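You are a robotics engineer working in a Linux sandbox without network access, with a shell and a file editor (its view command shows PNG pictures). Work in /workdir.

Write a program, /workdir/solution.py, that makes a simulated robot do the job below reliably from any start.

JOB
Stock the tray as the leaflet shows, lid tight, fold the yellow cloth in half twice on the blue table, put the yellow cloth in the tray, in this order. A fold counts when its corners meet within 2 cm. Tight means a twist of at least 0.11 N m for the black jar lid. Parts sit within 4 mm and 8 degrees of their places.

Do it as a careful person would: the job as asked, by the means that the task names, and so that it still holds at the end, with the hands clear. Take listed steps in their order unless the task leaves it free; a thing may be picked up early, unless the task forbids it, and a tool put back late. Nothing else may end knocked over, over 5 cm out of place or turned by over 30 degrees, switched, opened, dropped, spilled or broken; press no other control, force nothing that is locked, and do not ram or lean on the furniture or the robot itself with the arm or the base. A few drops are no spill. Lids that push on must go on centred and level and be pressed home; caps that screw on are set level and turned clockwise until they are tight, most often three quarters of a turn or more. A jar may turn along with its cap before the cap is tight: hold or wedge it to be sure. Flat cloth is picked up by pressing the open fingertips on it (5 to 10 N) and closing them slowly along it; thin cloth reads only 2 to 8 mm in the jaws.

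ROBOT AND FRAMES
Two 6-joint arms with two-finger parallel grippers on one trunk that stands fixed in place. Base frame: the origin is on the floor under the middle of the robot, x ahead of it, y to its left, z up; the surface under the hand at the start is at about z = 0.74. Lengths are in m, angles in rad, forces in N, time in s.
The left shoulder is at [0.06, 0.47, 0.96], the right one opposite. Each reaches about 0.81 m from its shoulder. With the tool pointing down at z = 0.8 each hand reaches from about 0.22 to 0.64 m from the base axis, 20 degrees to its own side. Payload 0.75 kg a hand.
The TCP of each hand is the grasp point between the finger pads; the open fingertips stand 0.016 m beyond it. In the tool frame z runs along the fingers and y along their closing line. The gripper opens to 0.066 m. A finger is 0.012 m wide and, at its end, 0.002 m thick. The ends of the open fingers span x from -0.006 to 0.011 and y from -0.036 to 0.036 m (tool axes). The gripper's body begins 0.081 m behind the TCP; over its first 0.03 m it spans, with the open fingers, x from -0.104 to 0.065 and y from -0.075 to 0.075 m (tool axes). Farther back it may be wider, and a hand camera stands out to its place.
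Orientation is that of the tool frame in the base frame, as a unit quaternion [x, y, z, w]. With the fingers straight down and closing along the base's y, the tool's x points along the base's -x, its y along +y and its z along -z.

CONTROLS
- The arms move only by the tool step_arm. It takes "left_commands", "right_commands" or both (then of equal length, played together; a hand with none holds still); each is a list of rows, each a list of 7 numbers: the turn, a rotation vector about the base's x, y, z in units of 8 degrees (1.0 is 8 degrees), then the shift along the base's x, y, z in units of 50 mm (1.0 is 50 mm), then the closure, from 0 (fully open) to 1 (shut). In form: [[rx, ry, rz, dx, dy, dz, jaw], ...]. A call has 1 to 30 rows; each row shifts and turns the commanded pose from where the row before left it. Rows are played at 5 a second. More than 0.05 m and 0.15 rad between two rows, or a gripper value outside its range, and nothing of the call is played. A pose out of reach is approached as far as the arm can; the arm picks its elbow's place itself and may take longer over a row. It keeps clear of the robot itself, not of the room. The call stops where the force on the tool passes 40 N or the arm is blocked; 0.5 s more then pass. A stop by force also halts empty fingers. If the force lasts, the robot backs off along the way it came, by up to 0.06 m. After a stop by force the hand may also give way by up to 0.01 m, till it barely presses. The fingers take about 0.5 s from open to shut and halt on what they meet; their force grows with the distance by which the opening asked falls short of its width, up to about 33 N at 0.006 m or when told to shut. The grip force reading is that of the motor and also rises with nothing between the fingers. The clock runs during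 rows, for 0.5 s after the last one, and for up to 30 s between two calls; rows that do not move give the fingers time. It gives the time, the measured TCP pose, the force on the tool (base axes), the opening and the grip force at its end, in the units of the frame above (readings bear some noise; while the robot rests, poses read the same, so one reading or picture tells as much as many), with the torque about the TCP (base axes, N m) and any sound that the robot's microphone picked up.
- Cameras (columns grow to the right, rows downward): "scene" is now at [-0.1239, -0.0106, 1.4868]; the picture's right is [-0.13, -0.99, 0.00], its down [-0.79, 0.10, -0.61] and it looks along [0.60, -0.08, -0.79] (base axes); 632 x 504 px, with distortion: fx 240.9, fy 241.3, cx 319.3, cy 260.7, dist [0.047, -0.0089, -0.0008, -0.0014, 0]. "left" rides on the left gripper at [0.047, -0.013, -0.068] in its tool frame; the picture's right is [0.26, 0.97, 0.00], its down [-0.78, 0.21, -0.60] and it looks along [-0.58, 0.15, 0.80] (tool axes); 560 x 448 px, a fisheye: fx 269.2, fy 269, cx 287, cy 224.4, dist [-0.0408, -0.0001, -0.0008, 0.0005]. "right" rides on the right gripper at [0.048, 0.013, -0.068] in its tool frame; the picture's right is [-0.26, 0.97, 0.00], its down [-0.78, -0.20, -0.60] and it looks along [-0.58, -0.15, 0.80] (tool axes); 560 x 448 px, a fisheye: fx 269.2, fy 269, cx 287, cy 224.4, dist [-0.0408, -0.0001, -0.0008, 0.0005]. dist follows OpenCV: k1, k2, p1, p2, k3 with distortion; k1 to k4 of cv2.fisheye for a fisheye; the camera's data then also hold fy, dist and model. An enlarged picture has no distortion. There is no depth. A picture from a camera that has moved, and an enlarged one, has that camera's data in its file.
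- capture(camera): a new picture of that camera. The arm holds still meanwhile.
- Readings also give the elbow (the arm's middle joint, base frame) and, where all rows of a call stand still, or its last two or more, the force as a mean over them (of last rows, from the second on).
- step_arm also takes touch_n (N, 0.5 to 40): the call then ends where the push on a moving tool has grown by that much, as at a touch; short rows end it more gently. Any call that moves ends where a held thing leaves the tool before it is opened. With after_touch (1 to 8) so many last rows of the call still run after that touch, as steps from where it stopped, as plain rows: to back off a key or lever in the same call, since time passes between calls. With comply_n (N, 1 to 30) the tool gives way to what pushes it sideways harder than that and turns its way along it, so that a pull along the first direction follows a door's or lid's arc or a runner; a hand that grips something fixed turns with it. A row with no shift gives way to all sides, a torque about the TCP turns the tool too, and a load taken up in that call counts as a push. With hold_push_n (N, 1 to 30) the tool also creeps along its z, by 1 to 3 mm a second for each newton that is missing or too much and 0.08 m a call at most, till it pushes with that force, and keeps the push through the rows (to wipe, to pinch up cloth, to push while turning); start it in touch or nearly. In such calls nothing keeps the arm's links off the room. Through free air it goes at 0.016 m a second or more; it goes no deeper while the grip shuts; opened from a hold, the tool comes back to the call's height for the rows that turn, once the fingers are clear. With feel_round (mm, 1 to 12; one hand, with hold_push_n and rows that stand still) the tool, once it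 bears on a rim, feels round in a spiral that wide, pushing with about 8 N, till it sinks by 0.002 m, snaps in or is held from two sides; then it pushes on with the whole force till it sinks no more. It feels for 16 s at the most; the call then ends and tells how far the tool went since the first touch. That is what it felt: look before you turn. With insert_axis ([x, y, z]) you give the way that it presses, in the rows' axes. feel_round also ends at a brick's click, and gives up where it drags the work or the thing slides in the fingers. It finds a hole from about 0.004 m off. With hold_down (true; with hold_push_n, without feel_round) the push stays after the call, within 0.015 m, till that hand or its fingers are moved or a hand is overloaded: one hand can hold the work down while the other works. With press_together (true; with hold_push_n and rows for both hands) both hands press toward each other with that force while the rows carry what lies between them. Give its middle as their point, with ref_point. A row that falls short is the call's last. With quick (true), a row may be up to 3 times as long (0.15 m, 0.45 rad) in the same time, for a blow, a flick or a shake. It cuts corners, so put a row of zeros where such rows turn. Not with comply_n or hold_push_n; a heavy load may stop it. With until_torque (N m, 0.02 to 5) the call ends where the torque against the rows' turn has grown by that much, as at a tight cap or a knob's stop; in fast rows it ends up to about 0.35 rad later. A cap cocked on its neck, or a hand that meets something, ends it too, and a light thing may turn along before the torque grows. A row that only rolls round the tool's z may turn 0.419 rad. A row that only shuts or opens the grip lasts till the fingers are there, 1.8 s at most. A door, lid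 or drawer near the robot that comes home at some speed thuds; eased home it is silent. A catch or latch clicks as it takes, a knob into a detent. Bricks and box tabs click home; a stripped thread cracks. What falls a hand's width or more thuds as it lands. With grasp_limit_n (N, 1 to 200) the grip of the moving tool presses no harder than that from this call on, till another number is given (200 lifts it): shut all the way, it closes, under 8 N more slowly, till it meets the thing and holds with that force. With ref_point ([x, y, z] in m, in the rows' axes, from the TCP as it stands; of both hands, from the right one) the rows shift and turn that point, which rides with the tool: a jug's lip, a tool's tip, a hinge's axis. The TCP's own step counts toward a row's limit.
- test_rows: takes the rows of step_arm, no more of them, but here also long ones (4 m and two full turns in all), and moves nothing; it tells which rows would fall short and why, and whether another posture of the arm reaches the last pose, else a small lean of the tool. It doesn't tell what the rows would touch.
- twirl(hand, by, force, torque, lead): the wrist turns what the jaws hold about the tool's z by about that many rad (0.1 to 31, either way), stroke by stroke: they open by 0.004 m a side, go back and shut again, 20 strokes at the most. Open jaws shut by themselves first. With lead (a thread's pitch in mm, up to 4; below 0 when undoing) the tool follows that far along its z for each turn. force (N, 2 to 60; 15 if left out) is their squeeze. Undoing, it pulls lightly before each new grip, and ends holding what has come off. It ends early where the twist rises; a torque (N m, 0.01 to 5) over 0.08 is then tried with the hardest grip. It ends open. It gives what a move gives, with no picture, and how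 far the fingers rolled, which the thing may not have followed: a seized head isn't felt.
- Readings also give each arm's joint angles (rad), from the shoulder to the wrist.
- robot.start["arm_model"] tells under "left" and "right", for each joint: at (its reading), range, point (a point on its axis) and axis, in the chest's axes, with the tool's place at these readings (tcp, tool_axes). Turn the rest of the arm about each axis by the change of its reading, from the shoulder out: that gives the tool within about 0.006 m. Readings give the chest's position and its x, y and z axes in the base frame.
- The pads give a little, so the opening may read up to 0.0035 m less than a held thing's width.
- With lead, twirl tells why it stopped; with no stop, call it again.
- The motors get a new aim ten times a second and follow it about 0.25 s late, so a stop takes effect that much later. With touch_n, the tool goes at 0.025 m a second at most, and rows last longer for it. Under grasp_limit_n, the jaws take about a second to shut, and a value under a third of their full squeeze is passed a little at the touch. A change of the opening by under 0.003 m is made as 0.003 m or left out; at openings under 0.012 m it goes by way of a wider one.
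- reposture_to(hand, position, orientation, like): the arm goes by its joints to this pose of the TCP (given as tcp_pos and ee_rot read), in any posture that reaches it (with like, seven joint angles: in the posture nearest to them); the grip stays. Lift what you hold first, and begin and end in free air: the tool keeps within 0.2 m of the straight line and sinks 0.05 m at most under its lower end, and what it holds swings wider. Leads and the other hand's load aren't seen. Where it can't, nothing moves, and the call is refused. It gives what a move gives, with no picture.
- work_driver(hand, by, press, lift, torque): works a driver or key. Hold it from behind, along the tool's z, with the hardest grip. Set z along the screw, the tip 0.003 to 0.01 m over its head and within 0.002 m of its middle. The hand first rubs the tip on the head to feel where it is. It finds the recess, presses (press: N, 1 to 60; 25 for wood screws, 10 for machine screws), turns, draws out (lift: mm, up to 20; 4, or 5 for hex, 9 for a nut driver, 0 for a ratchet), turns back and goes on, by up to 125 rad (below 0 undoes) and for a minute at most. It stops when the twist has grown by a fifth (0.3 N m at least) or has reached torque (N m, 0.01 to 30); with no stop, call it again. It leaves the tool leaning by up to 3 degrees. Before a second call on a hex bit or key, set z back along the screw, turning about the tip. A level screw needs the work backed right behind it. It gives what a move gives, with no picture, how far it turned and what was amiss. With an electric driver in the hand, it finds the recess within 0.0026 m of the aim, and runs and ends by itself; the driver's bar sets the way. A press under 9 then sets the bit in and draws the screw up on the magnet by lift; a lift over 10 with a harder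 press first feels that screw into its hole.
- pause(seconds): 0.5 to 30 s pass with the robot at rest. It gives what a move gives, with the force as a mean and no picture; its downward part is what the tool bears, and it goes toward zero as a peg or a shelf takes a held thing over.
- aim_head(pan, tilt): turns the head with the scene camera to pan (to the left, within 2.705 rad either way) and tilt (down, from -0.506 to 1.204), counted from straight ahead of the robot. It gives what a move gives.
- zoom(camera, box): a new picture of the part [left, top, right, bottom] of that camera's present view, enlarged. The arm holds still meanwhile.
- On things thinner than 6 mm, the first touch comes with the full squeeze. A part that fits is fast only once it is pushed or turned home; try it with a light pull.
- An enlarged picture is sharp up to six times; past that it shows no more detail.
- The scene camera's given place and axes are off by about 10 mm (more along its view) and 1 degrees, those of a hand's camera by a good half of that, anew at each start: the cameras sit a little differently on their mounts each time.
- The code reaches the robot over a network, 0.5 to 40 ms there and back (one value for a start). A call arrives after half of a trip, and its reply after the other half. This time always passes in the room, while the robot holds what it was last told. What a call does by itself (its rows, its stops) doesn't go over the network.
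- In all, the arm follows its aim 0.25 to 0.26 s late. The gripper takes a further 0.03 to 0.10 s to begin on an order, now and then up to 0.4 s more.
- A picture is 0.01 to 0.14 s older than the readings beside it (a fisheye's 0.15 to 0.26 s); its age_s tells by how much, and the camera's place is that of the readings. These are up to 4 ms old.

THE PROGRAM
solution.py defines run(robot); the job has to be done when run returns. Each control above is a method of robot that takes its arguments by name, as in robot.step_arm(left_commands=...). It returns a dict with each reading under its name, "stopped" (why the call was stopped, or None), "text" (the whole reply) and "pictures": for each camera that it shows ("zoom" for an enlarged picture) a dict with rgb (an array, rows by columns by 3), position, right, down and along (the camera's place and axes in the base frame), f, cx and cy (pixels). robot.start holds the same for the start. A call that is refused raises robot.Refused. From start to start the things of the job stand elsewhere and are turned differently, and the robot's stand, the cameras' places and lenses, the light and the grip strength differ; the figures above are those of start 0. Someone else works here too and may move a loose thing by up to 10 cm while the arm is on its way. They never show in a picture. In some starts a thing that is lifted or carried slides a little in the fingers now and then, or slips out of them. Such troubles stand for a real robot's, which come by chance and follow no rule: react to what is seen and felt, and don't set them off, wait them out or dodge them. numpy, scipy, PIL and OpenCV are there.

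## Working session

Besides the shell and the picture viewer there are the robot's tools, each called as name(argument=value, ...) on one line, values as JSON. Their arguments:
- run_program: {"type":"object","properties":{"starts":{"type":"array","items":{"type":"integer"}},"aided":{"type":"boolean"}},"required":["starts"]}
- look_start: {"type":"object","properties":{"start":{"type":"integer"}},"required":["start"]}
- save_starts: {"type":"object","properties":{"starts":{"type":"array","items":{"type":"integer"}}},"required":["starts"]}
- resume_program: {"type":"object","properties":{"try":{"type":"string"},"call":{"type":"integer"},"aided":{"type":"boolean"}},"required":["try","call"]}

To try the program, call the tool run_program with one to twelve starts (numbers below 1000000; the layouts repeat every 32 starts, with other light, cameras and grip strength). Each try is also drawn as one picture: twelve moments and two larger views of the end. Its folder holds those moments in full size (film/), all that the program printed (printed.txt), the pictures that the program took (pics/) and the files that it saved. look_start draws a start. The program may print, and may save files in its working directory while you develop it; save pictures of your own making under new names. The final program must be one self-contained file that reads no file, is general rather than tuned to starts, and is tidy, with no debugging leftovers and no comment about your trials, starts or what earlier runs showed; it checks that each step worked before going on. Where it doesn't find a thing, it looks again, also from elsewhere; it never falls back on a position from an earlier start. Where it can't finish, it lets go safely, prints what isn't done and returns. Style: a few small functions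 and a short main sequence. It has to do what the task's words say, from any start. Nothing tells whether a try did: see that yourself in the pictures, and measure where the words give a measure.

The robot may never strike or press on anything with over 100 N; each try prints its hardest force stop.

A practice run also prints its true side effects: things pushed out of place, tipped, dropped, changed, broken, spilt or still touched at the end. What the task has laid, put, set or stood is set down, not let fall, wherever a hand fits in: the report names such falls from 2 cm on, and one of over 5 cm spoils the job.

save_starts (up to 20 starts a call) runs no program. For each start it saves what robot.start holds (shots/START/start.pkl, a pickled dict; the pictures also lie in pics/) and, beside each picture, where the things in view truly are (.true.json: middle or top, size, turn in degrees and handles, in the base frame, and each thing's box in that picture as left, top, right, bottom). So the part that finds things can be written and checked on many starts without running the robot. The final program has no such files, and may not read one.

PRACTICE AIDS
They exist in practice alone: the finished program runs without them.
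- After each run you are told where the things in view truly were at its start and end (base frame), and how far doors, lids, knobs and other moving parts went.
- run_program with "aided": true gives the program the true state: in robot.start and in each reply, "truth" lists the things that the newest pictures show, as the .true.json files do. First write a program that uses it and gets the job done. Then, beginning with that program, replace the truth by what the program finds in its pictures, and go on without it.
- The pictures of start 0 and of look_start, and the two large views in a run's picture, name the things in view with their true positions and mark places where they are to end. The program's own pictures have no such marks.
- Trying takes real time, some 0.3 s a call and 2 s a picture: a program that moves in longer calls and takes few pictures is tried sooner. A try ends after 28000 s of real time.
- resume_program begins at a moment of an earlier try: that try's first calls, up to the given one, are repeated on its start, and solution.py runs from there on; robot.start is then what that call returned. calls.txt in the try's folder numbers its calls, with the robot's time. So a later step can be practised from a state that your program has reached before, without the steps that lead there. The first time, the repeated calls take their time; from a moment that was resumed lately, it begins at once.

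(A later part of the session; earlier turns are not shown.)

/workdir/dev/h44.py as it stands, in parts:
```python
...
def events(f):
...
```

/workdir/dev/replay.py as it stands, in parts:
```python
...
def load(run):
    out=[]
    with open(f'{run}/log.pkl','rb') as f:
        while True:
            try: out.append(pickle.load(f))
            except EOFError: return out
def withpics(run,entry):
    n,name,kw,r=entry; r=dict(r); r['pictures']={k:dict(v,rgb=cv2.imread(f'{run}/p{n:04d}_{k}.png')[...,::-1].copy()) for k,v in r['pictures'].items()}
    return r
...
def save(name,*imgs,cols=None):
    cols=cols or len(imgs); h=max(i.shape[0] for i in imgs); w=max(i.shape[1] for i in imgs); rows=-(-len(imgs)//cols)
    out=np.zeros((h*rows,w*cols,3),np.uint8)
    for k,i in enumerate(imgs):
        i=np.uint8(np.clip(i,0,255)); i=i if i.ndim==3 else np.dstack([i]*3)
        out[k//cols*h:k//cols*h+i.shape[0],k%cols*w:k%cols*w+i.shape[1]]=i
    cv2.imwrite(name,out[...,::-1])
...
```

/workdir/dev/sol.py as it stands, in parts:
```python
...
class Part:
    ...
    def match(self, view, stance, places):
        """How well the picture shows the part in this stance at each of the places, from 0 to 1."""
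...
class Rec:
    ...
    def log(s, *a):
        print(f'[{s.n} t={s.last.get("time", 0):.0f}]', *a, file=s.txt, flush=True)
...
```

```bash
cd /workdir; cat dev/harness.py; cat dev/s47.py; cat dev/snapn.py | head -40; cat dev/smoke_h.py | head -60
```

```text
import pickle, time, os, sys, traceback
np.set_printoptions(precision=4, suppress=True, linewidth=200)
REC = None
def trace(*a):
    if REC: REC.log(*a)
    elif os.environ.get('TRACE'): print(*a)
def keep(name, thing):
    if REC: pickle.dump(thing, open(f'{REC.n:04d}_{name}.pkl', 'wb'))
def draw(name, image):
    if REC: cv2.imwrite(f'{REC.n:04d}_{name}.png', np.uint8(np.clip(image, 0, 255))[..., ::-1])
def truth(name):
    return REC.truth.get(name)
class Rec:
    def __init__(s, robot):
        global REC
        REC = s; s.truth = {}
        s._r = robot; s.Refused = robot.Refused; s.start = robot.start; s.n = 0; s.t0 = time.time()
        s.f = open('log.pkl', 'wb'); s.txt = open('log.txt', 'w'); s._dump('start', {}, robot.start); s.last = robot.start
    def _dump(s, name, kw, r):
        q = {k: v for k, v in r.items() if k != 'pictures'}
        q['pictures'] = {k: {a: b for a, b in v.items() if a != 'rgb'} for k, v in r.get('pictures', {}).items()}
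        for k, v in r.get('pictures', {}).items(): cv2.imwrite(f'p{s.n:04d}_{k}.png', np.asarray(v['rgb'])[..., ::-1], [cv2.IMWRITE_PNG_COMPRESSION, 1])
        for t in r.get('truth', None) or []: s.truth[t['name']] = t
        pickle.dump((s.n, name, kw, q), s.f); s.f.flush()
    def log(s, *a):
        print(f'[{s.n} t={s.last.get("time", 0):.0f}]', *a, file=s.txt, flush=True)
    def __getattr__(s, name):
        fn = getattr(s._r, name)
        def call(**kw):
            r = fn(**kw); s.n += 1; s._dump(name, kw, r)
            if 'time' in r: s.last = r
            return r
        return call

def checkpoint(b, name):
    import copy
    robot = b.robot; b.robot = None
    for a in b.arms: a.robot = None; a.reply = {k: v for k, v in a.reply.items() if k != 'pictures'}
    head = b.head; b.head = dict(head, rgb=np.zeros(np.shape(head['rgb']), np.uint8))
    import zlib
    plain = lambda o: dict(o.__dict__)
    state = dict(plain(b), arms=None, left=plain(b.left), right=plain(b.right), tray=b.tray.pose, parts=[p.pose for p in b.parts], loose=[p.name for p in b.loose], truth=REC.truth)
    open(f'{REC.n:04d}_{name}.state', 'wb').write(zlib.compress(pickle.dumps(state)))
    b.robot = robot; b.head = head
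    for a in b.arms: a.robot = robot
def restore(robot, blob):
    import zlib, base64
    state = pickle.loads(zlib.decompress(base64.b64decode(blob) if isinstance(blob, str) else blob))
    b = Bench.__new__(Bench); b.__dict__.update(state); b.robot = robot
    if REC: REC.truth = {**state['truth'], **REC.truth}
    for side in ('left', 'right'):
        a = Arm.__new__(Arm); a.push = 0.0; a.__dict__.update(state[side]); a.robot = robot; setattr(b, side, a)
    b.arms = (b.left, b.right); b.tray = Tray(state['tray']); b.parts = make_parts()
    for p, pose in zip(b.parts, state['parts']): p.pose = pose
    b.loose = [p for p in b.parts if p.name in state['loose']]
    return b
def report(*names):
    for n in names or ('white tester jar','black jar lid','tester spray','orange roll-on','massage stick','wooden tray'):
        t=truth(n)
        if t: trace('truth',{k:v for k,v in t.items() if k not in('box','size','foot_top_z')})
def cloth_truth(arm=None):
    t=truth('yellow cloth')
    if not t: return None
    return np.array(t['own_corners']).round(3).tolist(), t['lies_open']
def gaps():
    c=np.array(truth('yellow cloth')['own_corners']); return [round(1000*length(c[i]-c[j])) for i,j in ((0,1),(1,2),(2,3),(3,0),(0,2),(1,3))]
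def snap(b,name,outline=None):
    if not REC: return
    if outline and name=='spread': v=outline.view
    elif name=='end': v=b.look(apply(b.tray.pose,(-0.03,0,0)),0.13)
    elif name in('fold1','fold2','turned','patted'): v=b.look(outline.centre,0.16 if name in('fold1','turned') else 0.11)
    else: v=b.look(b.spot(0.18,0.1 if name!='hang' else -0.1,0.08 if name in('hang','lay') else 0),0.3 if name=='lay' else 0.22)
    t=truth('yellow cloth')
    if name=='spread' and b.robot.last['time']>VARIANT.get('limit',380): raise b.robot.Refused('practice time is up')
    trace('snap',name,cloth_truth(),gaps(),[(a.side,fingertips(a).round(3),a.width) for a in b.arms if holding(a)])
    img=np.uint8(v.rgb).copy(); px=lambda p:tuple(int(round(u)) for u in v.project(p))
    if outline and name=='spread':
        for p in outline.points[::4]: cv2.circle(img,px(p),0,(255,0,255),-1)
        for tip in outline.tips():
            cv2.circle(img,px(tip.at),4,(255,0,0) if tip.doubt<1.5 else (0,0,0),1); cv2.putText(img,f'{tip.doubt:.1f}',px(tip.at-unit(tip.sides.sum(0))*0.015),0,0.5,(255,255,255),1,cv2.LINE_AA)
    for k,c in enumerate(t['own_corners'] if t else []):
        cv2.circle(img,px(c),2,(0,255,0),-1); cv2.putText(img,f'{k}',px(np.add(c,(-0.015,0.0,0))),0,0.55,(0,255,0),1,cv2.LINE_AA)
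    cv2.putText(img,f'{REC.n} {name} {t["lies_open"]} {[g for g in gaps() if g<100] if name not in ("spread","lay") else ""}',(3,20),0,0.7,(255,255,255),2,cv2.LINE_AA)
    draw('snap',img)
def clear_table(b):
    NAMES=dict(zip('jar lid spray roll-on stick'.split(),('white tester jar','black jar lid','tester spray','orange roll-on','massage stick')))
    for again in range(3):
        try: b.survey(b.loose[0])
        except Trouble: pass
        missed=[]
        for part in sorted([p for p in b.loose if p.pose is not None],key=lambda p:-p.height*(p.pose[2,2]>0.5)):
            things=b.obstacles(part)
            c,arm,hand=min(((effort(a,h,opening(part),things)+abs(l)/15,a,h) for a in b.arms for l,h in holds(part,part.pose)[::2]),key=lambda c:c[0])
            if c==np.inf: missed.append(part); continue
            other=b.left if arm is b.right else b.right; b.park(other)
            arm.closure=1-opening(part,0.025)/OPEN
            b.travel(arm,arm.within_reach(raised(hand,0.07))); arm.move(raised(hand,0.02),hand)
            if arm.grip(0,3)<0.006: missed.append(part); arm.move(arm.within_reach(raised(hand,0.12))); continue
            arm.move(arm.within_reach(raised(hand,0.12)),tool((b.desk[0,3]-0.045,0.15*arm.sign,0.87),bearing(-hand[:3,0])),speed=0.24)
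            if arm.width<0.006: missed.append(part)
            arm.grip(OPEN,2)
            part.pose=None
        for p in missed: p.pose=None
        b.loose=missed
        if not missed: break
    b.loose=[]; b.heap=np.zeros((0,3))
def resumed(robot):
    t,call,closure,blob=min(STATES,key=lambda s:abs(s[0]-robot.start['time']))
    robot=Rec(robot); robot.n=call; b=restore(robot,blob)
    for a in b.arms: a.reply=robot.start; a.closure=closure.get(a.side,a.closure)
    return b
def state(bench,name,look=False):
    if not REC or not truth('yellow cloth'): return
    if look: bench.look(sum(fingertips(a) for a in bench.arms if a.pose[2,3]<0.9)/sum(a.pose[2,3]<0.9 for a in bench.arms),0.21)
    trace('state',name,np.round(truth('yellow cloth')['own_corners'],4).tolist(),[(a.side,fingertips(a).round(4).tolist(),a.width,round(57.3*a.pose[2,1],2)) for a in bench.arms])
import sys,glob,re,cv2,numpy as np
rows=[]
for s in sys.argv[2:]:
    run=f'runs/{sys.argv[1]}_start{s}'; txt=open(run+'/log.txt').read()
    m=re.search(r'\[(\d+) t=\d+\] state seen4',txt); n0=int(m[1]) if m else 250
    ims=[]
    for n,t in re.findall(r'\[(\d+) t=(\d+)\] snap spread',txt):
        if int(n)>n0:
            im=cv2.resize(cv2.imread(f'{run}/{int(n):04d}_snap.png'),(228,182),interpolation=cv2.INTER_AREA); cv2.putText(im,f'{s} t{t}',(3,176),0,0.55,(0,255,255),2); ims.append(im)
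    ims=ims[:7]; rows.append(np.hstack(ims+[np.zeros((182,228,3),np.uint8)]*(7-len(ims))))
cv2.imwrite('/tmp/m.png',np.vstack(rows))
import sys,glob,cv2,numpy as np,re
# snapn.py run cols scale names(comma) starts...
run,cols,scale,names=sys.argv[1],int(sys.argv[2]),float(sys.argv[3]),sys.argv[4].split(','); imgs=[]
for s in sys.argv[5:]:
    s,_,rng=s.partition(':'); lo,hi=map(int,rng.split('-')) if rng else (0,1e9)
    d=f'/workdir/runs/{run}_start{s}'
    for l in open(d+'/log.txt'):
        m=re.match(r'\[(\d+) t=(\d+)\] snap (\w+)',l)
        if m and m.group(3) in names and lo<=int(m.group(1))<=hi:
            i=cv2.imread(f'{d}/{int(m.group(1)):04d}_snap.png'); i=cv2.resize(i,None,fx=scale,fy=scale,interpolation=cv2.INTER_AREA); cv2.putText(i,s,(4,i.shape[0]-6),0,0.7,(0,255,255),2); imgs.append(i)
h=max(i.shape[0] for i in imgs); w=max(i.shape[1] for i in imgs); out=np.zeros((h*-(-len(imgs)//cols),w*cols,3),np.uint8)
for k,i in enumerate(imgs): out[k//cols*h:k//cols*h+i.shape[0],k%cols*w:k%cols*w+i.shape[1]]=i
cv2.imwrite('/tmp/m.png',out); print(out.shape,len(imgs))
from dummy import *
def fake_pinch(bench,arm,pick,most=1):
    if pick.cost==np.inf: print('   NO PICK',arm.side); return False
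    bench.travel(arm,arm.within_reach(pick.pose@frame((0,0,-0.09)))); arm.move(pick.pose); arm.grip(0); arm.rise(0.008); return True
sol.pinch=fake_pinch; sol.snap=sol.state=sol.draw=lambda *a:None; sol.Arm.look=lambda *a:None; sol.cloth_truth=lambda *a:None
old=sol.ridging
def ridging(*a): r=old(*a); print('      lean',a[1].side,r[0]); return r
sol.ridging=ridging
oldl=sol.lift; APART=[]
def lift(*a):
    APART.append(round(min(hand_distance(apply(inv(p)@q,BODY),0).min() for p,q in ((b.left.pose,b.right.pose),(b.right.pose,b.left.pose))),3)); oldl(*a)
sol.lift=lift
ref=bench_of('043_start163')
for run in sys.argv[1:] or ('043_start163','045_start133','045_start87','043_start178','045_start118'):
    b=bench_of(run); b.heap=b.heap[:0]; print(run,b.desk[:3,3],b.spot(0,0))
    for p,q in zip(b.parts,ref.parts): p.pose=b.tray.pose@inv(ref.tray.pose)@q.pose
    def see(bench,c,layers,in_tray=False):
        bench.park(); o=box(c,*((SIDE,SIDE) if layers==1 else (0.16,0.16) if layers==4 else (0.16,SIDE) if c[0]<b.desk[0,3]+0.15 else (SIDE,0.16)),layers); o.points[:,2]+=0.006*in_tray; o.centre[2]+=0.006*in_tray; return o
    sol.see_closely=see; sol.see_cloth=lambda b:o
    pinch_all(b,sol.free_edge(b,box(b.spot(0.2,0.22),SIDE,SIDE,1),0.02)); sol.lay_out(b,aside(b,-0.08,0.085),0.29); c=between(b)[:3,3]-(0.145,0,0); release(*b.arms); summary(b,'flat')
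    o=see(b,c,1); print('   flat',lies_flat(b,o,0.014),c-b.spot(0.195,aside(b,0.06,0.2)))

    o=sol.fold(b,o); summary(b,'fold1')
    o=sol.turn_strip(b,o); summary(b,'turn')
    o=sol.fold(b,o); summary(b,'fold2')
    sol.stow(b,o); summary(b,'stow')
    sol.take_back(b); summary(b,'take'); APART.clear()
```

```bash
cd /workdir; grep -E "step|chord|flat|trouble|apart|smooth|pinch" runs/047_start200/log.txt | cut -c1-150 | head -70; python3 dev/snapn.py 047 7 0.36 spread 200
```

```text
[76 t=107] step 0.3 end 0.148 0.021 -170
[76 t=107] chord
[90 t=123] pinch left [0.5034 0.4553 0.742 ] 95 [ 0.   -0.04 -1.  ] width 0.0028 0 tips [0.5016 0.4309 0.7436] truth ([[0.549, 0.308, 0.741], [0.501, 
[94 t=134] step 0.48 end 0.115 0.018 -145
[94 t=134] chord 4.9 {'right': array([0.37, 0.03])} 2.2 3
[109 t=157] pinch right [0.376 0.032 0.742] -171 [ 0.01  0.18 -0.98] width 0.003 0 tips [0.4057 0.0352 0.744 ] truth ([[0.514, 0.128, 0.741], [0.605, 
[109 t=157] apart 0.319 39
[115 t=174] step 0.61 end 0.315 0.005 -140
[115 t=174] chord 14.4 {'left': array([0.61, 0.32])} 0.4 2.7
[130 t=191] pinch left [0.5948 0.3051 0.742 ] 143 [ 0.03 -0.02 -1.  ] width 0.0029 0 tips [0.6123 0.2871 0.7426] truth ([[0.455, 0.081, 0.75], [0.615,
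[134 t=202] step 0.42 end 0.254 0.005 155
[134 t=202] chord
[148 t=218] pinch left [0.4087 0.1605 0.742 ] 86 [-0.   -0.04 -1.  ] width 0.0037 0 tips [0.4041 0.1371 0.7449] truth ([[0.445, 0.075, 0.742], [0.3, -
[152 t=229] step 0.43 end 0.101 0.029 -140
[152 t=229] chord 10.4 {'left': array([0.63, 0.29]), 'right': array([ 0.44, -0.01])} 3 3
[168 t=247] pinch left [0.6255 0.2874 0.742 ] 52 [ 0.25 -0.24 -0.94] width 0.0026 0 tips [0.6106 0.2591 0.7424] truth ([[0.369, 0.033, 0.743], [0.525,
[183 t=264] pinch right [ 0.439 -0.014  0.742] -86 [ 0.34  0.06 -0.94] width 0.0028 0 tips [0.436 0.016 0.746] truth ([[0.368, 0.034, 0.743], [0.523, 
[183 t=264] apart 0.299 36
[189 t=279] step 0.71 end 0.314 0.013 -146
[189 t=279] chord
[206 t=305] pinch left [0.3547 0.1433 0.742 ] -126 [ 0.02  0.03 -1.  ] width 0.002 0 tips [0.3634 0.1685 0.7393] truth ([[0.492, -0.094, 0.742], [0.34
[210 t=315] step 0.36 end 0.125 0.028 -178
[210 t=315] chord 8.8 {'right': array([0.35, 0.11])} 5.6 3
[225 t=334] pinch right [0.355 0.12  0.742] 160 [ 0.19  0.43 -0.88] width 0.0085 0 tips [0.3797 0.1166 0.7452] truth ([[0.546, 0.104, 0.741], [0.59, 0
[225 t=334] apart 0.279 54
[231 t=351] step 0.48 end 0.265 0.021 -140
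[231 t=351] chord 8.0 {'right': array([0.42, 0.1 ])} 6.1 0.1
[247 t=371] pinch right [0.424  0.0994 0.742 ] 137 [ 0.42  0.41 -0.81] width 0.0026 0 tips [0.4523 0.0795 0.7462] truth ([[0.443, 0.067, 0.741], [0.59
[247 t=371] apart 0.239 38
[254 t=387] step 0.85 end 0.269 0.011 178
[254 t=387] chord 8.9 {'left': array([0.37, 0.23]), 'right': array([ 0.33, -0.03])} 2.3 0.2
[269 t=410] pinch left [0.3649 0.2253 0.742 ] 77 [-0.01 -0.04 -1.  ] width 0.0038 0 tips [0.3576 0.2009 0.7463] truth ([[0.648, -0.04, 0.752], [0.64, 
[284 t=427] pinch right [ 0.3369 -0.035   0.742 ] -180 [ 0.04  0.   -1.  ] width 0.002 0 tips [ 0.3635 -0.038   0.7462] truth ([[0.647, -0.04, 0.753],
[284 t=427] apart 0.239 -1
[290 t=443] step 0.77 end 0.283 0.004 166
[290 t=443] chord 5.2 {'left': array([0.42, 0.3 ]), 'right': array([0.34, 0.04])} 2.9 0.5
[305 t=465] pinch left [0.4196 0.2977 0.742 ] 71 [-0.01 -0.04 -1.  ] width 0.0028 0 tips [0.412  0.2753 0.7459] truth ([[0.343, 0.021, 0.741], [0.406,
[320 t=482] pinch right [0.3408 0.0334 0.742 ] 165 [ 0.08  0.16 -0.98] width 0.0028 0 tips [0.3694 0.0284 0.7448] truth ([[0.368, 0.012, 0.744], [0.40
[320 t=482] apart 0.251 10
[326 t=498] step 0.77 end 0.269 0.011 173
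[326 t=498] chord 9.0 {'left': array([0.4 , 0.25]), 'right': array([ 0.34, -0.01])} 1.9 0.3
[341 t=520] pinch left [0.3941 0.2471 0.742 ] 72 [-0.01 -0.04 -1.  ] width 0.0042 0 tips [0.3849 0.2244 0.7449] truth ([[0.597, -0.044, 0.744], [0.639
[356 t=536] pinch right [ 0.3444 -0.0073  0.742 ] 172 [ 0.04 -0.01 -1.  ] width 0.001 0 tips [ 0.3726 -0.0153  0.7455] truth ([[0.598, -0.044, 0.744],
[356 t=536] apart 0.24 3
[362 t=552] step 0.77 end 0.282 0.005 165
[362 t=552] chord 5.1 {'left': array([0.42, 0.3 ]), 'right': array([0.34, 0.04])} 2.8 0.5
[377 t=570] pinch left [0.4195 0.2997 0.742 ] 71 [-0.01 -0.04 -1.  ] width 0.0028 0 tips [0.4127 0.2749 0.7459] truth ([[0.344, 0.023, 0.742], [0.404,
[393 t=588] pinch right [0.3414 0.0365 0.742 ] 163 [ 0.09  0.16 -0.98] width 0.0028 0 tips [0.3729 0.0306 0.7447] truth ([[0.37, 0.013, 0.743], [0.405
[393 t=588] apart 0.248 9
[399 t=602] step 0.77 end 0.269 0.016 174
[399 t=602] chord
[417 t=625] pinch left [ 0.3414 -0.0091  0.742 ] 173 [ 0.04 -0.01 -1.  ] width 0.0022 0 tips [ 0.3714 -0.0067  0.7438] truth ([[0.596, -0.048, 0.744],
[421 t=636] step 0.34 end 0.158 0.029 -162
[421 t=636] chord 15.2 {'left': array([0.4 , 0.15])} 0.0 2.5
[436 t=658] pinch left [0.3981 0.1479 0.742 ] -174 [ 0.04  0.   -1.  ] width 0.0038 0 tips [0.426  0.1532 0.7481] truth ([[0.407, 0.119, 0.756], [0.50
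(362, 1596, 3) 14
```

View /tmp/m.png

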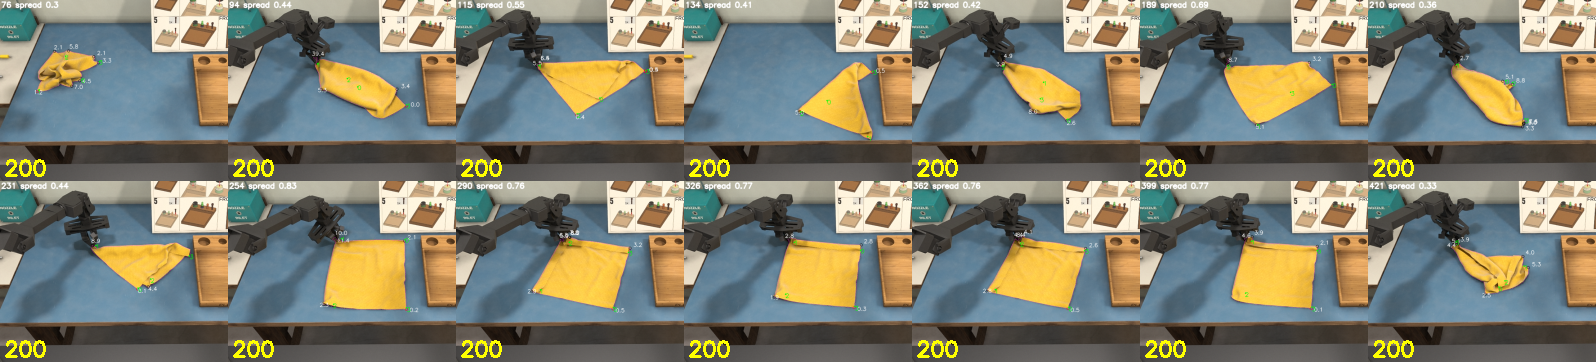

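```bash
cd /workdir; cat > dev/t48.py <<'E'
import glob,re,sys
for d in sorted(glob.glob('runs/04[2-7]_start*')):
    try: L=open(d+'/log.txt').read().splitlines()
    except: continue
    out=[]; 
    for l in L:
        m=re.match(r'\[\d+ t=(\d+)\] step ([\d.]+) end ([\d.]+) ([\d.]+)',l)
        if m: out.append(f' |{float(m[2]):.2f}'[:2]+m[2][1:4].ljust(3))
        m=re.match(r'\[\d+ t=(\d+)\] chord ?([\d.]*)(.*)',l)
        if m and m[2]: out.append(('L' if 'left' in m[3] else '')+('R' if 'right' in m[3] else '')+f'c{float(m[2]):.0f}')
        m=re.match(r'\[\d+ t=(\d+)\] apart ([\d.]+)',l)
        if m: out.append(f'a{float(m[2])*100:.0f}')
        m=re.match(r'\[\d+ t=(\d+)\] (state down|trouble|bear)',l)
        if m and (not out or not out[-1].startswith(' #')): out.append(f' #{m[2][:4]}@{m[1]}')
    print(d[5:],''.join(out))
E
python3 dev/t48.py
```

```text
042_start115  #trou@275 |.31 |.6 Rc4a34 |.66LRc5a26 |.85 #bear@543
042_start118  |.31 |.44Rc4a32 |.56Lc8 |.51LRc8a22 |.64 |.32Rc9a30 |.6 Rc6a26 |.9 Lc8 |.5 LRc8a24 |.84 #bear@784
042_start119  |.27 |.4  |.3 Rc10a25 |.78Lc11 |.43 |.22 |.27 |.3  |.26 |.38Rc7a31 |.48 |.46 |.31Rc8a24 |.48 #trou@858 |.49 |.32 |.28Rc9a24 |.53Rc7a26 |.58 |.35 |.34
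042_start128  |.29 |.35 |.28Rc9a26 |.54Rc6a27 |.79 #bear@519
042_start129  |.28 |.35Rc10a32 |.46Rc7a28 |.99 #bear@521
042_start130  |.28 |.48Rc6a30 |.57Rc5a27 |.98 #bear@532
042_start132  |.31 |.37Rc8a26 |.74LRc7a24 |.79Rc4a26 |.74 |.25 |.37Rc4a28 |.46Rc10a30 |.46Rc10a31 |.47 |.3 Rc8a30 |.48Rc10a30 |.59Rc8a31 |.35 |.26Rc10a26 |.69 #bear@926
042_start133  #trou@474 |.27 |.34 |.23 |.33 |.31 |.28 |.33Rc6a29 |.54 |.36 |.32 |.32 |.31 |.37Rc11a33 |.46 |.37 |.34 |.27
042_start134  |.29 |.35Rc9a31 |.59Rc6a27 |.93 #bear@465
042_start135  |.27 |.36Rc6a26 |.97 #bear@508
042_start136  |.3  |.46 |.64Rc6a34 |.7 Lc6 |.63 #bear@619
042_start142  |.29 |.42Rc5a31 |.64Rc5a30 |.0  #bear@553
043_start163  |.29 |.38Rc12a29 |.55Rc8a23 |.7 LRc10a26 |.7  #bear@657
043_start171  |.29 |.4 Rc4a32 |.63Rc5a29 |.99 #bear@580
043_start172  |.29 |.36Rc14a32 |.58Rc5a25 |.75LRc6a28 |.91 #bear@804
043_start175  |.3  |.35Rc11a32 |.58Rc6a25 |.8 LRc6a25 |.68 #bear@799
043_start176  |.29 |.38Rc9a33 |.38Rc11a27 |.82 #bear@557
043_start177  |.28 |.41Rc4a33 |.52Rc5a25 |.74LRc8a26 |.88 #bear@632
043_start178  |.28 |.43Rc13a31 |.55Rc8a27 |.95 #bear@581
043_start180  |.29Lc16 |.51LRc7a28 |.92 #bear@616
043_start181  |.28 |.37Rc8a28 |.51Rc7a28 |.51Rc8a25 |.78LRc11a28 #trou@586 |.27LRc12a22 |.44Rc10a22 |.44Rc10a22 |.46Rc12a17 |.77LRc12a23 |.9  #bear@939
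043_start184  |.28 |.46Rc4a31 |.63LRc9a24 |.83 |.31Rc6a31 |.68Rc4a33 |.45Rc16a30 |.31Rc8a32 |.29Rc8a31 |.26Rc9a34 |.28 |.36Rc8a31 |.32Rc12a25 |.75LRc10 |.76LRc7a28
043_start185  |.3  |.47Rc5a32 |.62LRc6a27 |.98 #bear@627
043_start186  |.29 |.47Rc7a31 |.53Rc5a27 |.94 #bear@674
044_start194  |.28 |.46Rc6a33 |.51Rc7a27 |.94 #bear@292
044_start196  |.31 |.42Rc6a28 |.69Rc9a23 |.74LRc6a26 |.77 #bear@361
044_start197  |.26 |.36Rc12a32 |.6 Lc14 |.57LRc7a23 |.62Rc6a27 |.45 |.45Rc16a31 |.47LRc12a19
044_start200  |.3  |.46Rc5a31 |.6 Lc14 |.54LRc9a23 |.59Rc8a24 |.59 |.33Rc15a31 |.57 |.27Rc14a26 |.84 #bear@515
044_start202  |.28 |.46Rc7a33 |.58Rc6a29 |.98 #bear@333
044_start204  |.29 |.4 Rc8a23 |.63Rc5a27 |.98LRc5a29 |.96 #bear@348
044_start206  |.29 |.3 Rc8a31 |.57Rc6a26 |.98 #bear@326
044_start27  |.32 |.35Rc7a29 |.72LRc7a26 |.93 #bear@338
044_start28  |.31 |.31Rc8a24 |.95 #bear@268
044_start29  |.29 |.37Rc10a20 |.52Rc10a26 |.93 #bear@316
044_start30  |.31 |.32Rc6a32 |.49Rc7a27 |.99 #bear@304
044_start31  |.29 |.29Rc14a29 |.6 LRc8a25 |.92LRc5a28 |.89 #bear@376
045_start118  |.31Lc15 |.45LRc8a27 |.47LRc6a21 |.72LRc5a24 |.83a25 |.9 a25 |.91a25 |.91a26 |.93a25 |.43LRc8a28 |.69LRc8a28 |.66LRc8a30
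045_start133  |.27 |.34 |.3  |.32 |.38 |.46Rc14a27 |.43Rc10a29 |.45Rc14a29 |.47 |.29 |.25 |.31Rc11a28 |.45 |.35 |.34 |.28LRc9a25 |.52Rc12a26 |.47Rc13a27
045_start194  |.28Lc15 |.54LRc3a27 |.68 |.67a28 |.99 #bear@281 |.25 |.35Rc14a26 |.48LRc10a24 |.88LRc6a22 |.88 |.87a28 |.97 #bear@727
045_start196  |.31 |.38Rc5a30 |.6 Rc5a25 |.82LRc5a27 |.96 |.97a28 |.98 #bear@377 |.26LRc13a16 |.18Rc14a14 |.28LRc14a15 |.66 |.33Rc12a27 |.54Rc10a25 |.54Rc11a27
045_start200  |.3  |.45LRc6a31 |.6 Lc14 |.4 LRc9a17 |.7 LRc8a23 |.75LRc6a23 |.95a26 |.98 #bear@488 |.5 LRc8a27 |.87a26 |.98 #bear@696
045_start202  |.28 |.37LRc7a25 |.46LRc9a22 |.52LRc9a21 |.82LRc4a20 |.83LRc7a26 |.79LRc7a24 |.8  |.26LRc6a23 |.41LRc10a21 |.68LRc4a27 |.54LRc6a26
045_start27  |.32 |.42LRc12a26 |.8 LRc5 |.85LRc5a26 |.99 |.98a27 |.99 #bear@438 |.27LRc15a17 |.3 Rc8a26 |.39Rc12a27 |.86LRc4a29 |.98 |.97 #bear@787
045_start28  |.31 |.36LRc10a26 |.56LRc7a23 |.98 #bear@309 |.26LRc15a14 |.31LRc16a14 |.37LRc15 |.36 |.32LRc6a30 |.43LRc8a24 |.59LRc8a23
045_start29  |.29 |.32LRc8a24 |.72LRc8a20 |.73LRc14a26 |.73Rc10a26 |.69Rc10a27 |.72Rc10a26 |.72 |.34LRc6a27 |.51LRc10a28 |.42LRc11a26 |.69 |.69 |.71a25 |.96 #bear@788
045_start30  |.31 |.36LRc6a28 |.58Rc6a21 |.77LRc6a26 |.85 |.85a25 |.98a26 |.98 #bear@440 |.26 |.24 |.18 |.26Rc12a19 |.58LRc8a23 |.56Rc11a25
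045_start82  |.27 |.48LRc9a30 |.49Rc9a26 |.86 |.86a25 |.97a25 |.98 #bear@381 |.49Rc8a29 |.59LRc8a21 |.76LRc9a26 |.83 |.81a26 |.98a26 |.98 #bear@815
045_start87  |.27 |.4 LRc8a30 |.55LRc9a25 |.88a26 |.98 #bear@343 |.29LRc11a13 |.37LRc6a21 |.51LRc10a22 |.78LRc4a26 |.85a25 |.96 #bear@773
046_start118  |.31Lc15 |.55LRc4a26 |.69 |.76a28 #bear@263 |.91 |.93a28 #bear@468 |.87LRc3a26
046_start133  |.27 |.31Rc10a29 |.59Lc16 |.57LRc9a24 |.94 |.95a23 |.97a26 #bear@421 |.86Lc10
046_start194  |.28Lc14 |.55LRc2a28 |.78 |.81a28 #bear@278 |.88LRc2a25 |.95 #bear@407 |.88LRc2a26
046_start196  |.31 |.49Rc7a31 |.59Rc5a28 |.98 #bear@236 |.92a28 #bear@406 |.94a28
046_start200  |.3  |.45Rc5a31 |.59LRc12a32 |.57Lc15 |.56LRc6a24 |.63LRc11a28 |.54Lc16 |.46 |.38LRc11a25
046_start202  |.28 |.41Rc5a32 |.61Rc6a28 |.99 #bear@245 |.91a26 #bear@444 |.89a27
046_start27  |.32 |.37LRc9a24 |.66LRc6 |.67a28 #bear@369 |.91a28
046_start28  |.31 |.39LRc6a31 |.58LRc5a27 |.97 #bear@291 |.93a28 #bear@428
046_start29  |.29 |.34Rc6a33 |.54Rc6a28 |.99 #bear@251 |.9 a28 #bear@447 |.9 a27
046_start30  |.31 |.42Rc4a33 |.66 |.66a27 #bear@283
046_start82  |.27 |.38Rc5a28 |.57Rc6a25 |.75LRc6a27 |.96 |.97a27 #bear@364 |.94a28
046_start87  |.27 |.38Rc6a29 |.62LRc10a26 |.98 #bear@260 |.94a27 #bear@426 |.94a28
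047_start118  |.31Lc16 |.46LRc7a25 |.84 |.85a28 #bear@280 |.22 |.33LRc10a23 |.59LRc9a23
047_start133  |.27 |.33LRc10a24 |.47LRc9a20 |.67LRc9a29 |.55LRc12a26 |.9  |.88a28 |.98a28 #bear@525
047_start194  |.28Lc15 |.56LRc2a27 |.77 |.79a28 #bear@286 |.2  |.31Rc9a28 |.53Rc9a25 |.62LRc11a24
047_start196  |.31 |.46Rc6a31 |.65LRc5a24 |.72LRc6a27 |.89 |.88a26 |.98a28 #bear@472
047_start200  |.3  |.48Rc5a32 |.61Lc14 |.42 |.43LRc10a30 |.71 |.36Rc9a28 |.48Rc8a24 |.85LRc9a24 |.77LRc5a25 |.77LRc9a24 |.77LRc5a25 |.77 |.34Lc15
047_start202  |.28 |.32Rc6a28 |.71Rc5a29 |.8 Rc5a29 |.97 #bear@278 |.27LRc16a14 #trou@545 |.34LRc11a27 |.53LRc11a25
047_start27  |.32 |.32LRc10a23 |.53Rc9a24 |.88 |.89a26 #bear@328 |.21LRc16 |.21LRc16 |.21LRc15 |.21LRc16 |.21
047_start28  |.31 |.66Rc4a34 |.69 |.69a27 #bear@267 |.18 |.28Rc6a29 |.51LRc8a25 |.79 |.77a25
047_start29  |.29 |.4 LRc8a28 |.45Rc11a26 |.66Rc6a27 |.97 #bear@287 |.85LRc4a26 |.9  |.9 a27 #bear@465
047_start30  |.31 |.41LRc6a24 |.56Rc9a27 |.96 |.97a28 |.98a27 #bear@385 |.28 |.35Rc11a28
047_start82  |.27 |.45Rc7a32 |.6  |.6 a28 |.97a28 #bear@331 |.21 |.36Rc5a32 |.62 |.62a27
047_start87  |.27 |.39Rc7a26 |.53Rc5a28 |.93 #bear@256 |.32 |.28 |.57Rc7a32 |.64 |.44Rc9a29 |.62
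```

```bash
cd /workdir; cat dev/g47.py; python3 dev/g47.py 047 2>&1 | cut -c1-220 | head -70; cat dev/e47.py; python3 dev/e47.py 2>&1 | cut -c1-200 | head -50
```

```text
from h44 import *
R=[]
for f in sorted(glob.glob('runs/04[567]_start*/log.txt')):
    E=events(f)
    for i,e in enumerate(E):
        if e[0]=='seen4' and E[i-1][0]=='risen':
            flat,down,risen=E[i-3:i]; c=flat[1]; o=np.argsort(c[:,0]); near,far=o[:2],o[2:]; near,far=near[np.argsort(c[near,2])],far[np.argsort(c[far,2])]
            def pred(s):
                t=np.array([a[1] for a in s[2]])[:,:2]*1000; v=(t[0]-t[1])/np.linalg.norm(t[0]-t[1]); u=np.array([v[1],-v[0]]); p=s[1][:,:2]-t[0]
                return np.array([(p[near]@u).mean()+(p[far]@u).mean(),(p[near]@v).mean()-(p[far]@v).mean()])
            out=(e[1][near].mean(0)-e[1][far].mean(0))[:2]; w=[round(a[2]*1000,1) for a in risen[2]]
            io=(e[1][[near[1],far[1]]].mean(0)-e[1][[near[0],far[0]]].mean(0))[:2]
            bear=[l for l in open(f) if '] bear' in l and down[3]-22<int(l[1:].split()[0])<=down[3]][-2:]
            miss=[float(re.search(r'\[\s*(-?[0-9.]+)',l[l.index('bear'):])[1]) for l in bear]
            good=np.abs(io).max()<22
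            print(f.split('/')[1].ljust(13),'down',I(pred(down)),'risen',I(pred(risen)),'out',I(out),'outer-inner',I(io),'miss',miss,w,'' if good else 'LOST')
            if good: R.append(np.r_[pred(down),pred(risen),out,io,miss])
R=np.array(R); print(R.mean(0).round(1),R.std(0).round(1))
for name,cols in (('down',[0,1]),('risen',[2,3]),('miss',[8,9])):
    A=np.c_[R[:,cols],np.ones(len(R))]; x=np.linalg.lstsq(A,R[:,4:6],rcond=None)[0]; print(name,x.T.round(2).tolist(),(R[:,4:6]-A@x).std(0).round(1))
045_start194  down [0,3]      risen [7,0]      out [-4,-4]    outer-inner [2,8]      miss [0.8, 0.5] [3.4, 3.2] 
045_start194  down [-1,-7]    risen [15,13]    out [3,4]      outer-inner [7,10]     miss [2.0, 1.6] [2.5, 1.9] 
045_start196  down [0,-9]     risen [-2,-14]   out [-9,-13]   outer-inner [5,4]      miss [3.0, 0.5] [3.0, 2.9] 
045_start27   down [19,-8]    risen [32,10]    out [20,7]     outer-inner [22,-5]    miss [-0.4, 0.9] [2.7, 3.1] 
045_start27   down [-4,9]     risen [-9,10]    out [-8,0]     outer-inner [27,44]    miss [2.0, 1.9] [2.0, 2.3] LOST
045_start28   down [-6,1]     risen [-15,-16]  out [-35,2]    outer-inner [21,-18]   miss [1.2, 2.0] [2.3, 2.2] 
045_start29   down [-2,9]     risen [-2,-2]    out [0,-7]     outer-inner [52,70]    miss [0.2, 3.0] [2.3, 3.2] LOST
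045_start30   down [-1,4]     risen [-6,-17]   out [0,-14]    outer-inner [12,3]     miss [0.3, 2.1] [4.3, 1.9] 
045_start82   down [-17,-8]   risen [-8,-6]    out [-6,-2]    outer-inner [6,8]      miss [3.0, 0.4] [2.1, 3.4] 
045_start82   down [1,14]     risen [10,22]    out [1,6]      outer-inner [2,-8]     miss [1.3, 2.5] [2.1, 3.4] 
045_start87   down [-17,-6]   risen [-13,4]    out [-2,16]    outer-inner [30,53]    miss [2.9, 0.6] [1.9, 2.9] LOST
045_start87   down [-14,-3]   risen [-24,-13]  out [-9,-4]    outer-inner [8,6]      miss [3.3, 2.2] [2.9, 2.7] 
046_start28   down [-9,-9]    risen [0,-7]     out [-3,-13]   outer-inner [11,7]     miss [3.0, 0.2] [3.4, 3.2] 
046_start30   down [-19,-2]   risen [-15,0]    out [-13,8]    outer-inner [19,7]     miss [1.8, 1.2] [3.6, 3.2] 
047_start118  down [7,35]     risen [3,31]     out [-8,19]    outer-inner [-7,1]     miss [2.5, 2.6] [2.4, 3.6] 
047_start133  down [0,20]     risen [5,11]     out [-4,4]     outer-inner [12,5]     miss [4.6, 0.5] [2.9, 6.8] 
047_start194  down [-6,1]     risen [-13,-11]  out [-18,-6]   outer-inner [8,10]     miss [4.9, 1.0] [2.7, 2.9] 
047_start196  down [18,17]    risen [16,-4]    out [6,0]      outer-inner [14,6]     miss [0.9, 0.1] [3.2, 3.7] 
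047_start202  down [-1,24]    risen [11,28]    out [18,24]    outer-inner [-11,-16]  miss [2.0, 1.9] [3.6, 3.0] 
047_start27   down [8,23]     risen [8,15]     out [-1,12]    outer-inner [15,10]    miss [2.4, 1.6] [3.1, 3.5] 
047_start28   down [-2,15]    risen [19,32]    out [14,23]    outer-inner [8,5]      miss [1.4, 0.9] [3.0, 3.8] 
047_start29   down [-1,29]    risen [5,15]     out [4,14]     outer-inner [6,4]      miss [1.1, 3.7] [3.0, 8.0] 
047_start30   down [5,34]     risen [13,28]    out [8,26]     outer-inner [34,36]    miss [0.7, 2.6] [7.0, 2.9] LOST
047_start82   down [6,17]     risen [7,8]      out [6,5]      outer-inner [-6,-1]    miss [0.5, 0.1] [7.3, 3.1] 
047_start87   down [8,17]     risen [4,12]     out [2,-12]    outer-inner [-14,-40]  miss [1.5, 1.8] [7.0, 7.0] LOST
[-0.8  7.8  2.8  4.8 -1.8  3.5  7.6  2.2  2.   1.3] [ 9.4 13.6 13.2 15.5 12.2 10.9  8.6  7.9  1.3  1. ]
down [[0.64, 0.05, -1.78], [-0.08, 0.58, -1.11]] [10.5  7.8]
risen [[0.68, 0.1, -4.22], [-0.18, 0.71, 0.55]] [7.1 4.9]
miss [[-4.04, -1.72, 8.43], [-1.14, 4.11, 0.31]] [11. 10.]
from replay import *
from h44 import events
import itertools,pickle
imgs=[];D=[]
for run in sorted(glob.glob('runs/04[567]_start*')):
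    E=events(run+'/log.txt'); L=None
    for i,s in enumerate(E):
        if s[0]=='seen4' and E[i-1][0]=='risen':
            L=L or {e[0]:e for e in load(run)}
            st=sorted(glob.glob(f'{run}/*.state'))
            if not st: print('no state',run); continue
            b=restore(None,open(st[-1],'rb').read())
            def view(n):
                while 'zoom' not in L[n][3].get('pictures',{}): n-=1
                return View(withpics(run,L[n])['pictures']['zoom'],b.correction)
            v=view(s[3]); c=s[1]/1000; o=Outline(b,v,c.mean(0)+(0.08,-0.08,0),0.3,4); q=o.quad()
            w3=max(length(c[a]-c[d]) for a,d in itertools.combinations(range(4),2))*1000; w2=max(length((c[a]-c[d])[:2]) for a,d in itertools.combinations(range(4),2))*1000
            f=E[i-3]; so=Outline(b,view(f[3]),f[1].mean(0)/1000-(0,0.08,0),0.3,2).quad()
            D.append(dict(run=run,c=c,sides=q.sides,flaws=q.flaws,share=o.share,w3=w3,w2=w2,pts=o.points,pose=q.pose,corners=q.corners,strip=so,risen=E[i-1],flat=f))
            R=0.11; mid=q.pose[:3,3]; g=plane_grid(mid[:2]-R,mid[:2]+R,R/130,0.746)[::-1,::-1]; img=np.uint8(sample(v.rgb,v.project(g))).copy()
            for p in c:
                u=v.eye+(p-v.eye)*(0.746-v.eye[2])/(p[2]-v.eye[2]); cv2.circle(img,tuple(int(round(u)) for u in (130-(u-mid)*130/R)[1::-1]),2,(255,0,0),-1)
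            cv2.putText(img,f'{run[6:8]}/{run[14:]} {w3:.0f}',(70,120),0,0.6,(0,0,0),2,cv2.LINE_AA); imgs.append((w3,img[:260,:260]))
pickle.dump([{k:(tuple(v) if k=='strip' else v) for k,v in d.items()} for d in D],open('/tmp/D.pkl','wb'))
for d in sorted(D,key=lambda d:d['w3']): print(d['run'][5:].ljust(13),f"{d['w3']:.0f}/{d['w2']:.0f}".ljust(8),np.round(d['sides']*1000).astype(int),np.round(d['flaws']*1000).astype(int),round(d['share'],3),'strip',np.round(d['strip'].sides*1000).astype(int),np.round(d['strip'].flaws*1000).astype(int),[round(a[2]*1000,1) for a in d['risen'][2]])
save('/tmp/m.png',*[i for _,i in sorted(imgs,key=lambda a:a[0])][:18],cols=6)
no state runs/046_start28
no state runs/046_start30
047_start133  18/17    [156 173 157 165] [ 1  2 10  0] 0.257 strip [160 321 157 317] [5 3 4 3] [2.9, 6.8]
045_start194  18/15    [155 165 167 162] [ 1  5 11  5] 0.254 strip [160 321 157 321] [1 4 3 1] [3.4, 3.2]
047_start29   22/21    [152 174 173 161] [ 3 10 12  0] 0.261 strip [156 312 157 314] [2 2 2 1] [3.0, 8.0]
045_start194  22/22    [152 176 165 161] [ 2 14  7  7] 0.257 strip [160 320 155 314] [6 9 5 1] [2.5, 1.9]
045_start87   22/20    [151 168 160 159] [3 6 4 1] 0.246 strip [154 312 157 310] [7 7 3 4] [2.9, 2.7]
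045_start82   23/16    [153 165 163 165] [ 1 10  9  0] 0.253 strip [159 329 158 314] [2 6 2 1] [2.1, 3.4]
045_start196  24/22    [153 168 168 160] [1 7 6 2] 0.255 strip [157 318 159 315] [4 6 4 0] [3.0, 2.9]
047_start118  25/25    [156 172 177 177] [ 3  2 23  1] 0.276 strip [160 328 155 319] [4 5 3 0] [2.4, 3.6]
047_start196  26/26    [156 167 159 159] [3 7 2 2] 0.25 strip [159 320 158 322] [3 4 3 2] [3.2, 3.7]
047_start27   28/26    [153 178 174 164] [ 3 15 15  2] 0.265 strip [157 308 153 313] [1 6 2 4] [3.1, 3.5]
045_start30   28/21    [157 169 174 159] [ 3 12 14  6] 0.26 strip [153 319 159 321] [1 4 4 7] [4.3, 1.9]
047_start194  30/30    [156 181 161 161] [ 2 17  1  2] 0.26 strip [159 329 158 316] [ 3 17  1  1] [2.7, 2.9]
047_start28   36/36    [153 180 182 161] [ 0 25  7  1] 0.27 strip [160 322 156 314] [5 3 0 2] [3.0, 3.8]
045_start27   42/42    [156 176 172 159] [ 4 20  5  1] 0.263 strip [160 321 152 316] [6 7 4 2] [2.7, 3.1]
047_start202  49/49    [155 177 189 162] [ 6 29 10  2] 0.275 strip [156 320 162 314] [4 5 2 1] [3.6, 3.0]
045_start27   57/57    [153 175 173 163] [ 5 21  5  3] 0.264 strip [161 329 149 316] [19  6  3  1] [2.0, 2.3]
045_start82   57/57    [150 193 177 167] [11 30 12  1] 0.277 strip [157 332 157 314] [14  6  4  3] [2.1, 3.4]
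045_start28   60/59    [159 189 158 155] [ 5 16  0 11] 0.256 strip [161 327 154 316] [1 3 6 3] [2.3, 2.2]
045_start87   75/74    [153 199 175 170] [ 3 36  5  3] 0.286 strip [159 318 157 315] [4 4 0 1] [1.9, 2.9]
047_start30   76/75    [152 202 181 159] [ 8 17 17  2] 0.284 strip [159 320 157 312] [2 4 1 2] [7.0, 2.9]
047_start82   89/88    [149 162 185 184] [ 1  8 29  0] 0.279 strip [159 322 157 314] [4 7 3 2] [7.3, 3.1]
045_start29   93/93    [154 227 190 160] [ 2 69  4  2] 0.287 strip [156 316 157 320] [3 2 3 1] [2.3, 3.2]
047_start87   224/224  [157 154 232 223] [ 5  4 25  5] 0.321 strip [159 328 158 313] [2 9 3 1] [7.0, 7.0]
```

```bash
cd /workdir; cat dev/h44.py | head -30; sed -n 1,25p dev/replay.py; cat > dev/r48.py <<'E'
from replay import *
from h44 import events
imgs=[]
for run in sorted(glob.glob('runs/047_start*')):
    E=events(run+'/log.txt'); L=None
    for i,s in enumerate(E):
        if s[0]=='seen4' and E[i-1][0]=='risen':
            L=L or {e[0]:e for e in load(run)}
            for k in (2,1):
                n=E[i-k][3]
                while 'zoom' not in L[n][3].get('pictures',{}): n-=1
                imgs.append(cv2.resize(np.uint8(withpics(run,L[n])['pictures']['zoom']['rgb']),(380,304),interpolation=cv2.INTER_AREA))
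save('/tmp/m.png',*imgs[:12],cols=4)
E
python3 dev/r48.py; grep -c "state failed" runs/04[567]_start*/log.txt | grep -v ":0"
```

```text
import re,sys,glob,numpy as np
np.set_printoptions(suppress=True,linewidth=220)
def events(f):
    out=[]
    for l in open(f):
        n=int(l[1:].split()[0]) if l.startswith('[') else 0
        m=re.search(r'\] state (\w+) (\[\[.*?\]\]) (\[.*\])',l)
        if m: out.append((m[1],np.array(eval(m[2]))*1000,eval(m[3].replace('np.float64','')),n))
        m=re.search(r'\] snap (\w+) \((\[\[.*?\]\]), ([0-9.]+)\)',l)
        if m: out.append((m[1],np.array(eval(m[2]))*1000,None,n))
    return out
I=lambda v:str(np.round(v).astype(int).tolist()).replace(' ','').ljust(10)
if __name__=='__main__':
 for f in sorted(glob.glob(f'runs/{sys.argv[1]}_start*/log.txt')):
  E=events(f); txt=open(f).read(); print(f.split('/')[1],re.search(r'variant (.*)',txt)[1][14:], re.findall(r'\] trouble (.*)',txt))
  for i,e in enumerate(E):
    if e[0]=='fold1':
        c=e[1]; o=np.argsort(c[:,1])[::-1]; l,r=sorted(o[:2],key=lambda k:c[k,2]),sorted(o[2:],key=lambda k:c[k,2]); print('   fold1 top-bottom L',I((c[l[1]]-c[l[0]])[:2]),'R',I((c[r[1]]-c[r[0]])[:2]))
    if not e[0].startswith('flat'): continue
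    c=e[1]; o=np.argsort(c[:,0]); near,far=o[:2],o[2:]
    if e[0]=='flat1': near,far=near[np.argsort(-c[near,1])],far[np.argsort(-c[far,1])]
    else: near,far=near[np.argsort(c[near,2])],far[np.argsort(c[far,2])]
    print('  ',e[0],'len',I(c[far,0]-c[near,0]),'' if e[0]=='flat1' else 'B-A near '+I((c[near[1]]-c[near[0]])[:2])+' far '+I((c[far[1]]-c[far[0]])[:2]))
    for s in E[i+1:]:
        d=s[1]
        if s[0] in('down','closed','risen'):
            t=np.array([a[1] for a in s[2]])*1000; tt=t if e[0]=='flat1' else t[[0,0]]
            print('      ',s[0].ljust(7),'pred',I(d[near,0]+d[far,0]-2*tt[:,0]),'moved',I(d[near,0]-c[near,0]),I(d[far,0]-c[far,0]),'lat',I(d[near,1]-d[far,1]),'w',[round(a[2]*1000,1) for a in s[2]] if s[0]!='down' else [a[3] for a in s[2]])
        elif s[0] in('hang','drawn','low','fold1','fold2','stow1','end'):
            g=d[near]-d[far]
import sys; sys.path.insert(0,'/workdir/dev')
import numpy as np, pickle, cv2, glob, os
import sol
from sol import *
def load(run):
    out=[]
    with open(f'{run}/log.pkl','rb') as f:
        while True:
            try: out.append(pickle.load(f))
            except EOFError: return out
def withpics(run,entry):
    n,name,kw,r=entry; r=dict(r); r['pictures']={k:dict(v,rgb=cv2.imread(f'{run}/p{n:04d}_{k}.png')[...,::-1].copy()) for k,v in r['pictures'].items()}
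    return r
class Replay:
    """gives back the logged replies in order, whatever is asked"""
    class Refused(Exception): pass
    def __init__(s,run):
        s.run=run; s.log=load(run); s.start=withpics(run,s.log[0]); s.n=0
    def __getattr__(s,name):
        def call(**kw):
            while True:
                s.n+=1
                if s.log[s.n][1]==name or name=='step_arm': break
            if s.log[s.n][1]!=name: s.n-=1; return s.last
            r=withpics(s.run,s.log[s.n])
runs/046_start28/log.txt:2
runs/046_start30/log.txt:2
runs/047_start27/log.txt:1
runs/047_start29/log.txt:1
```

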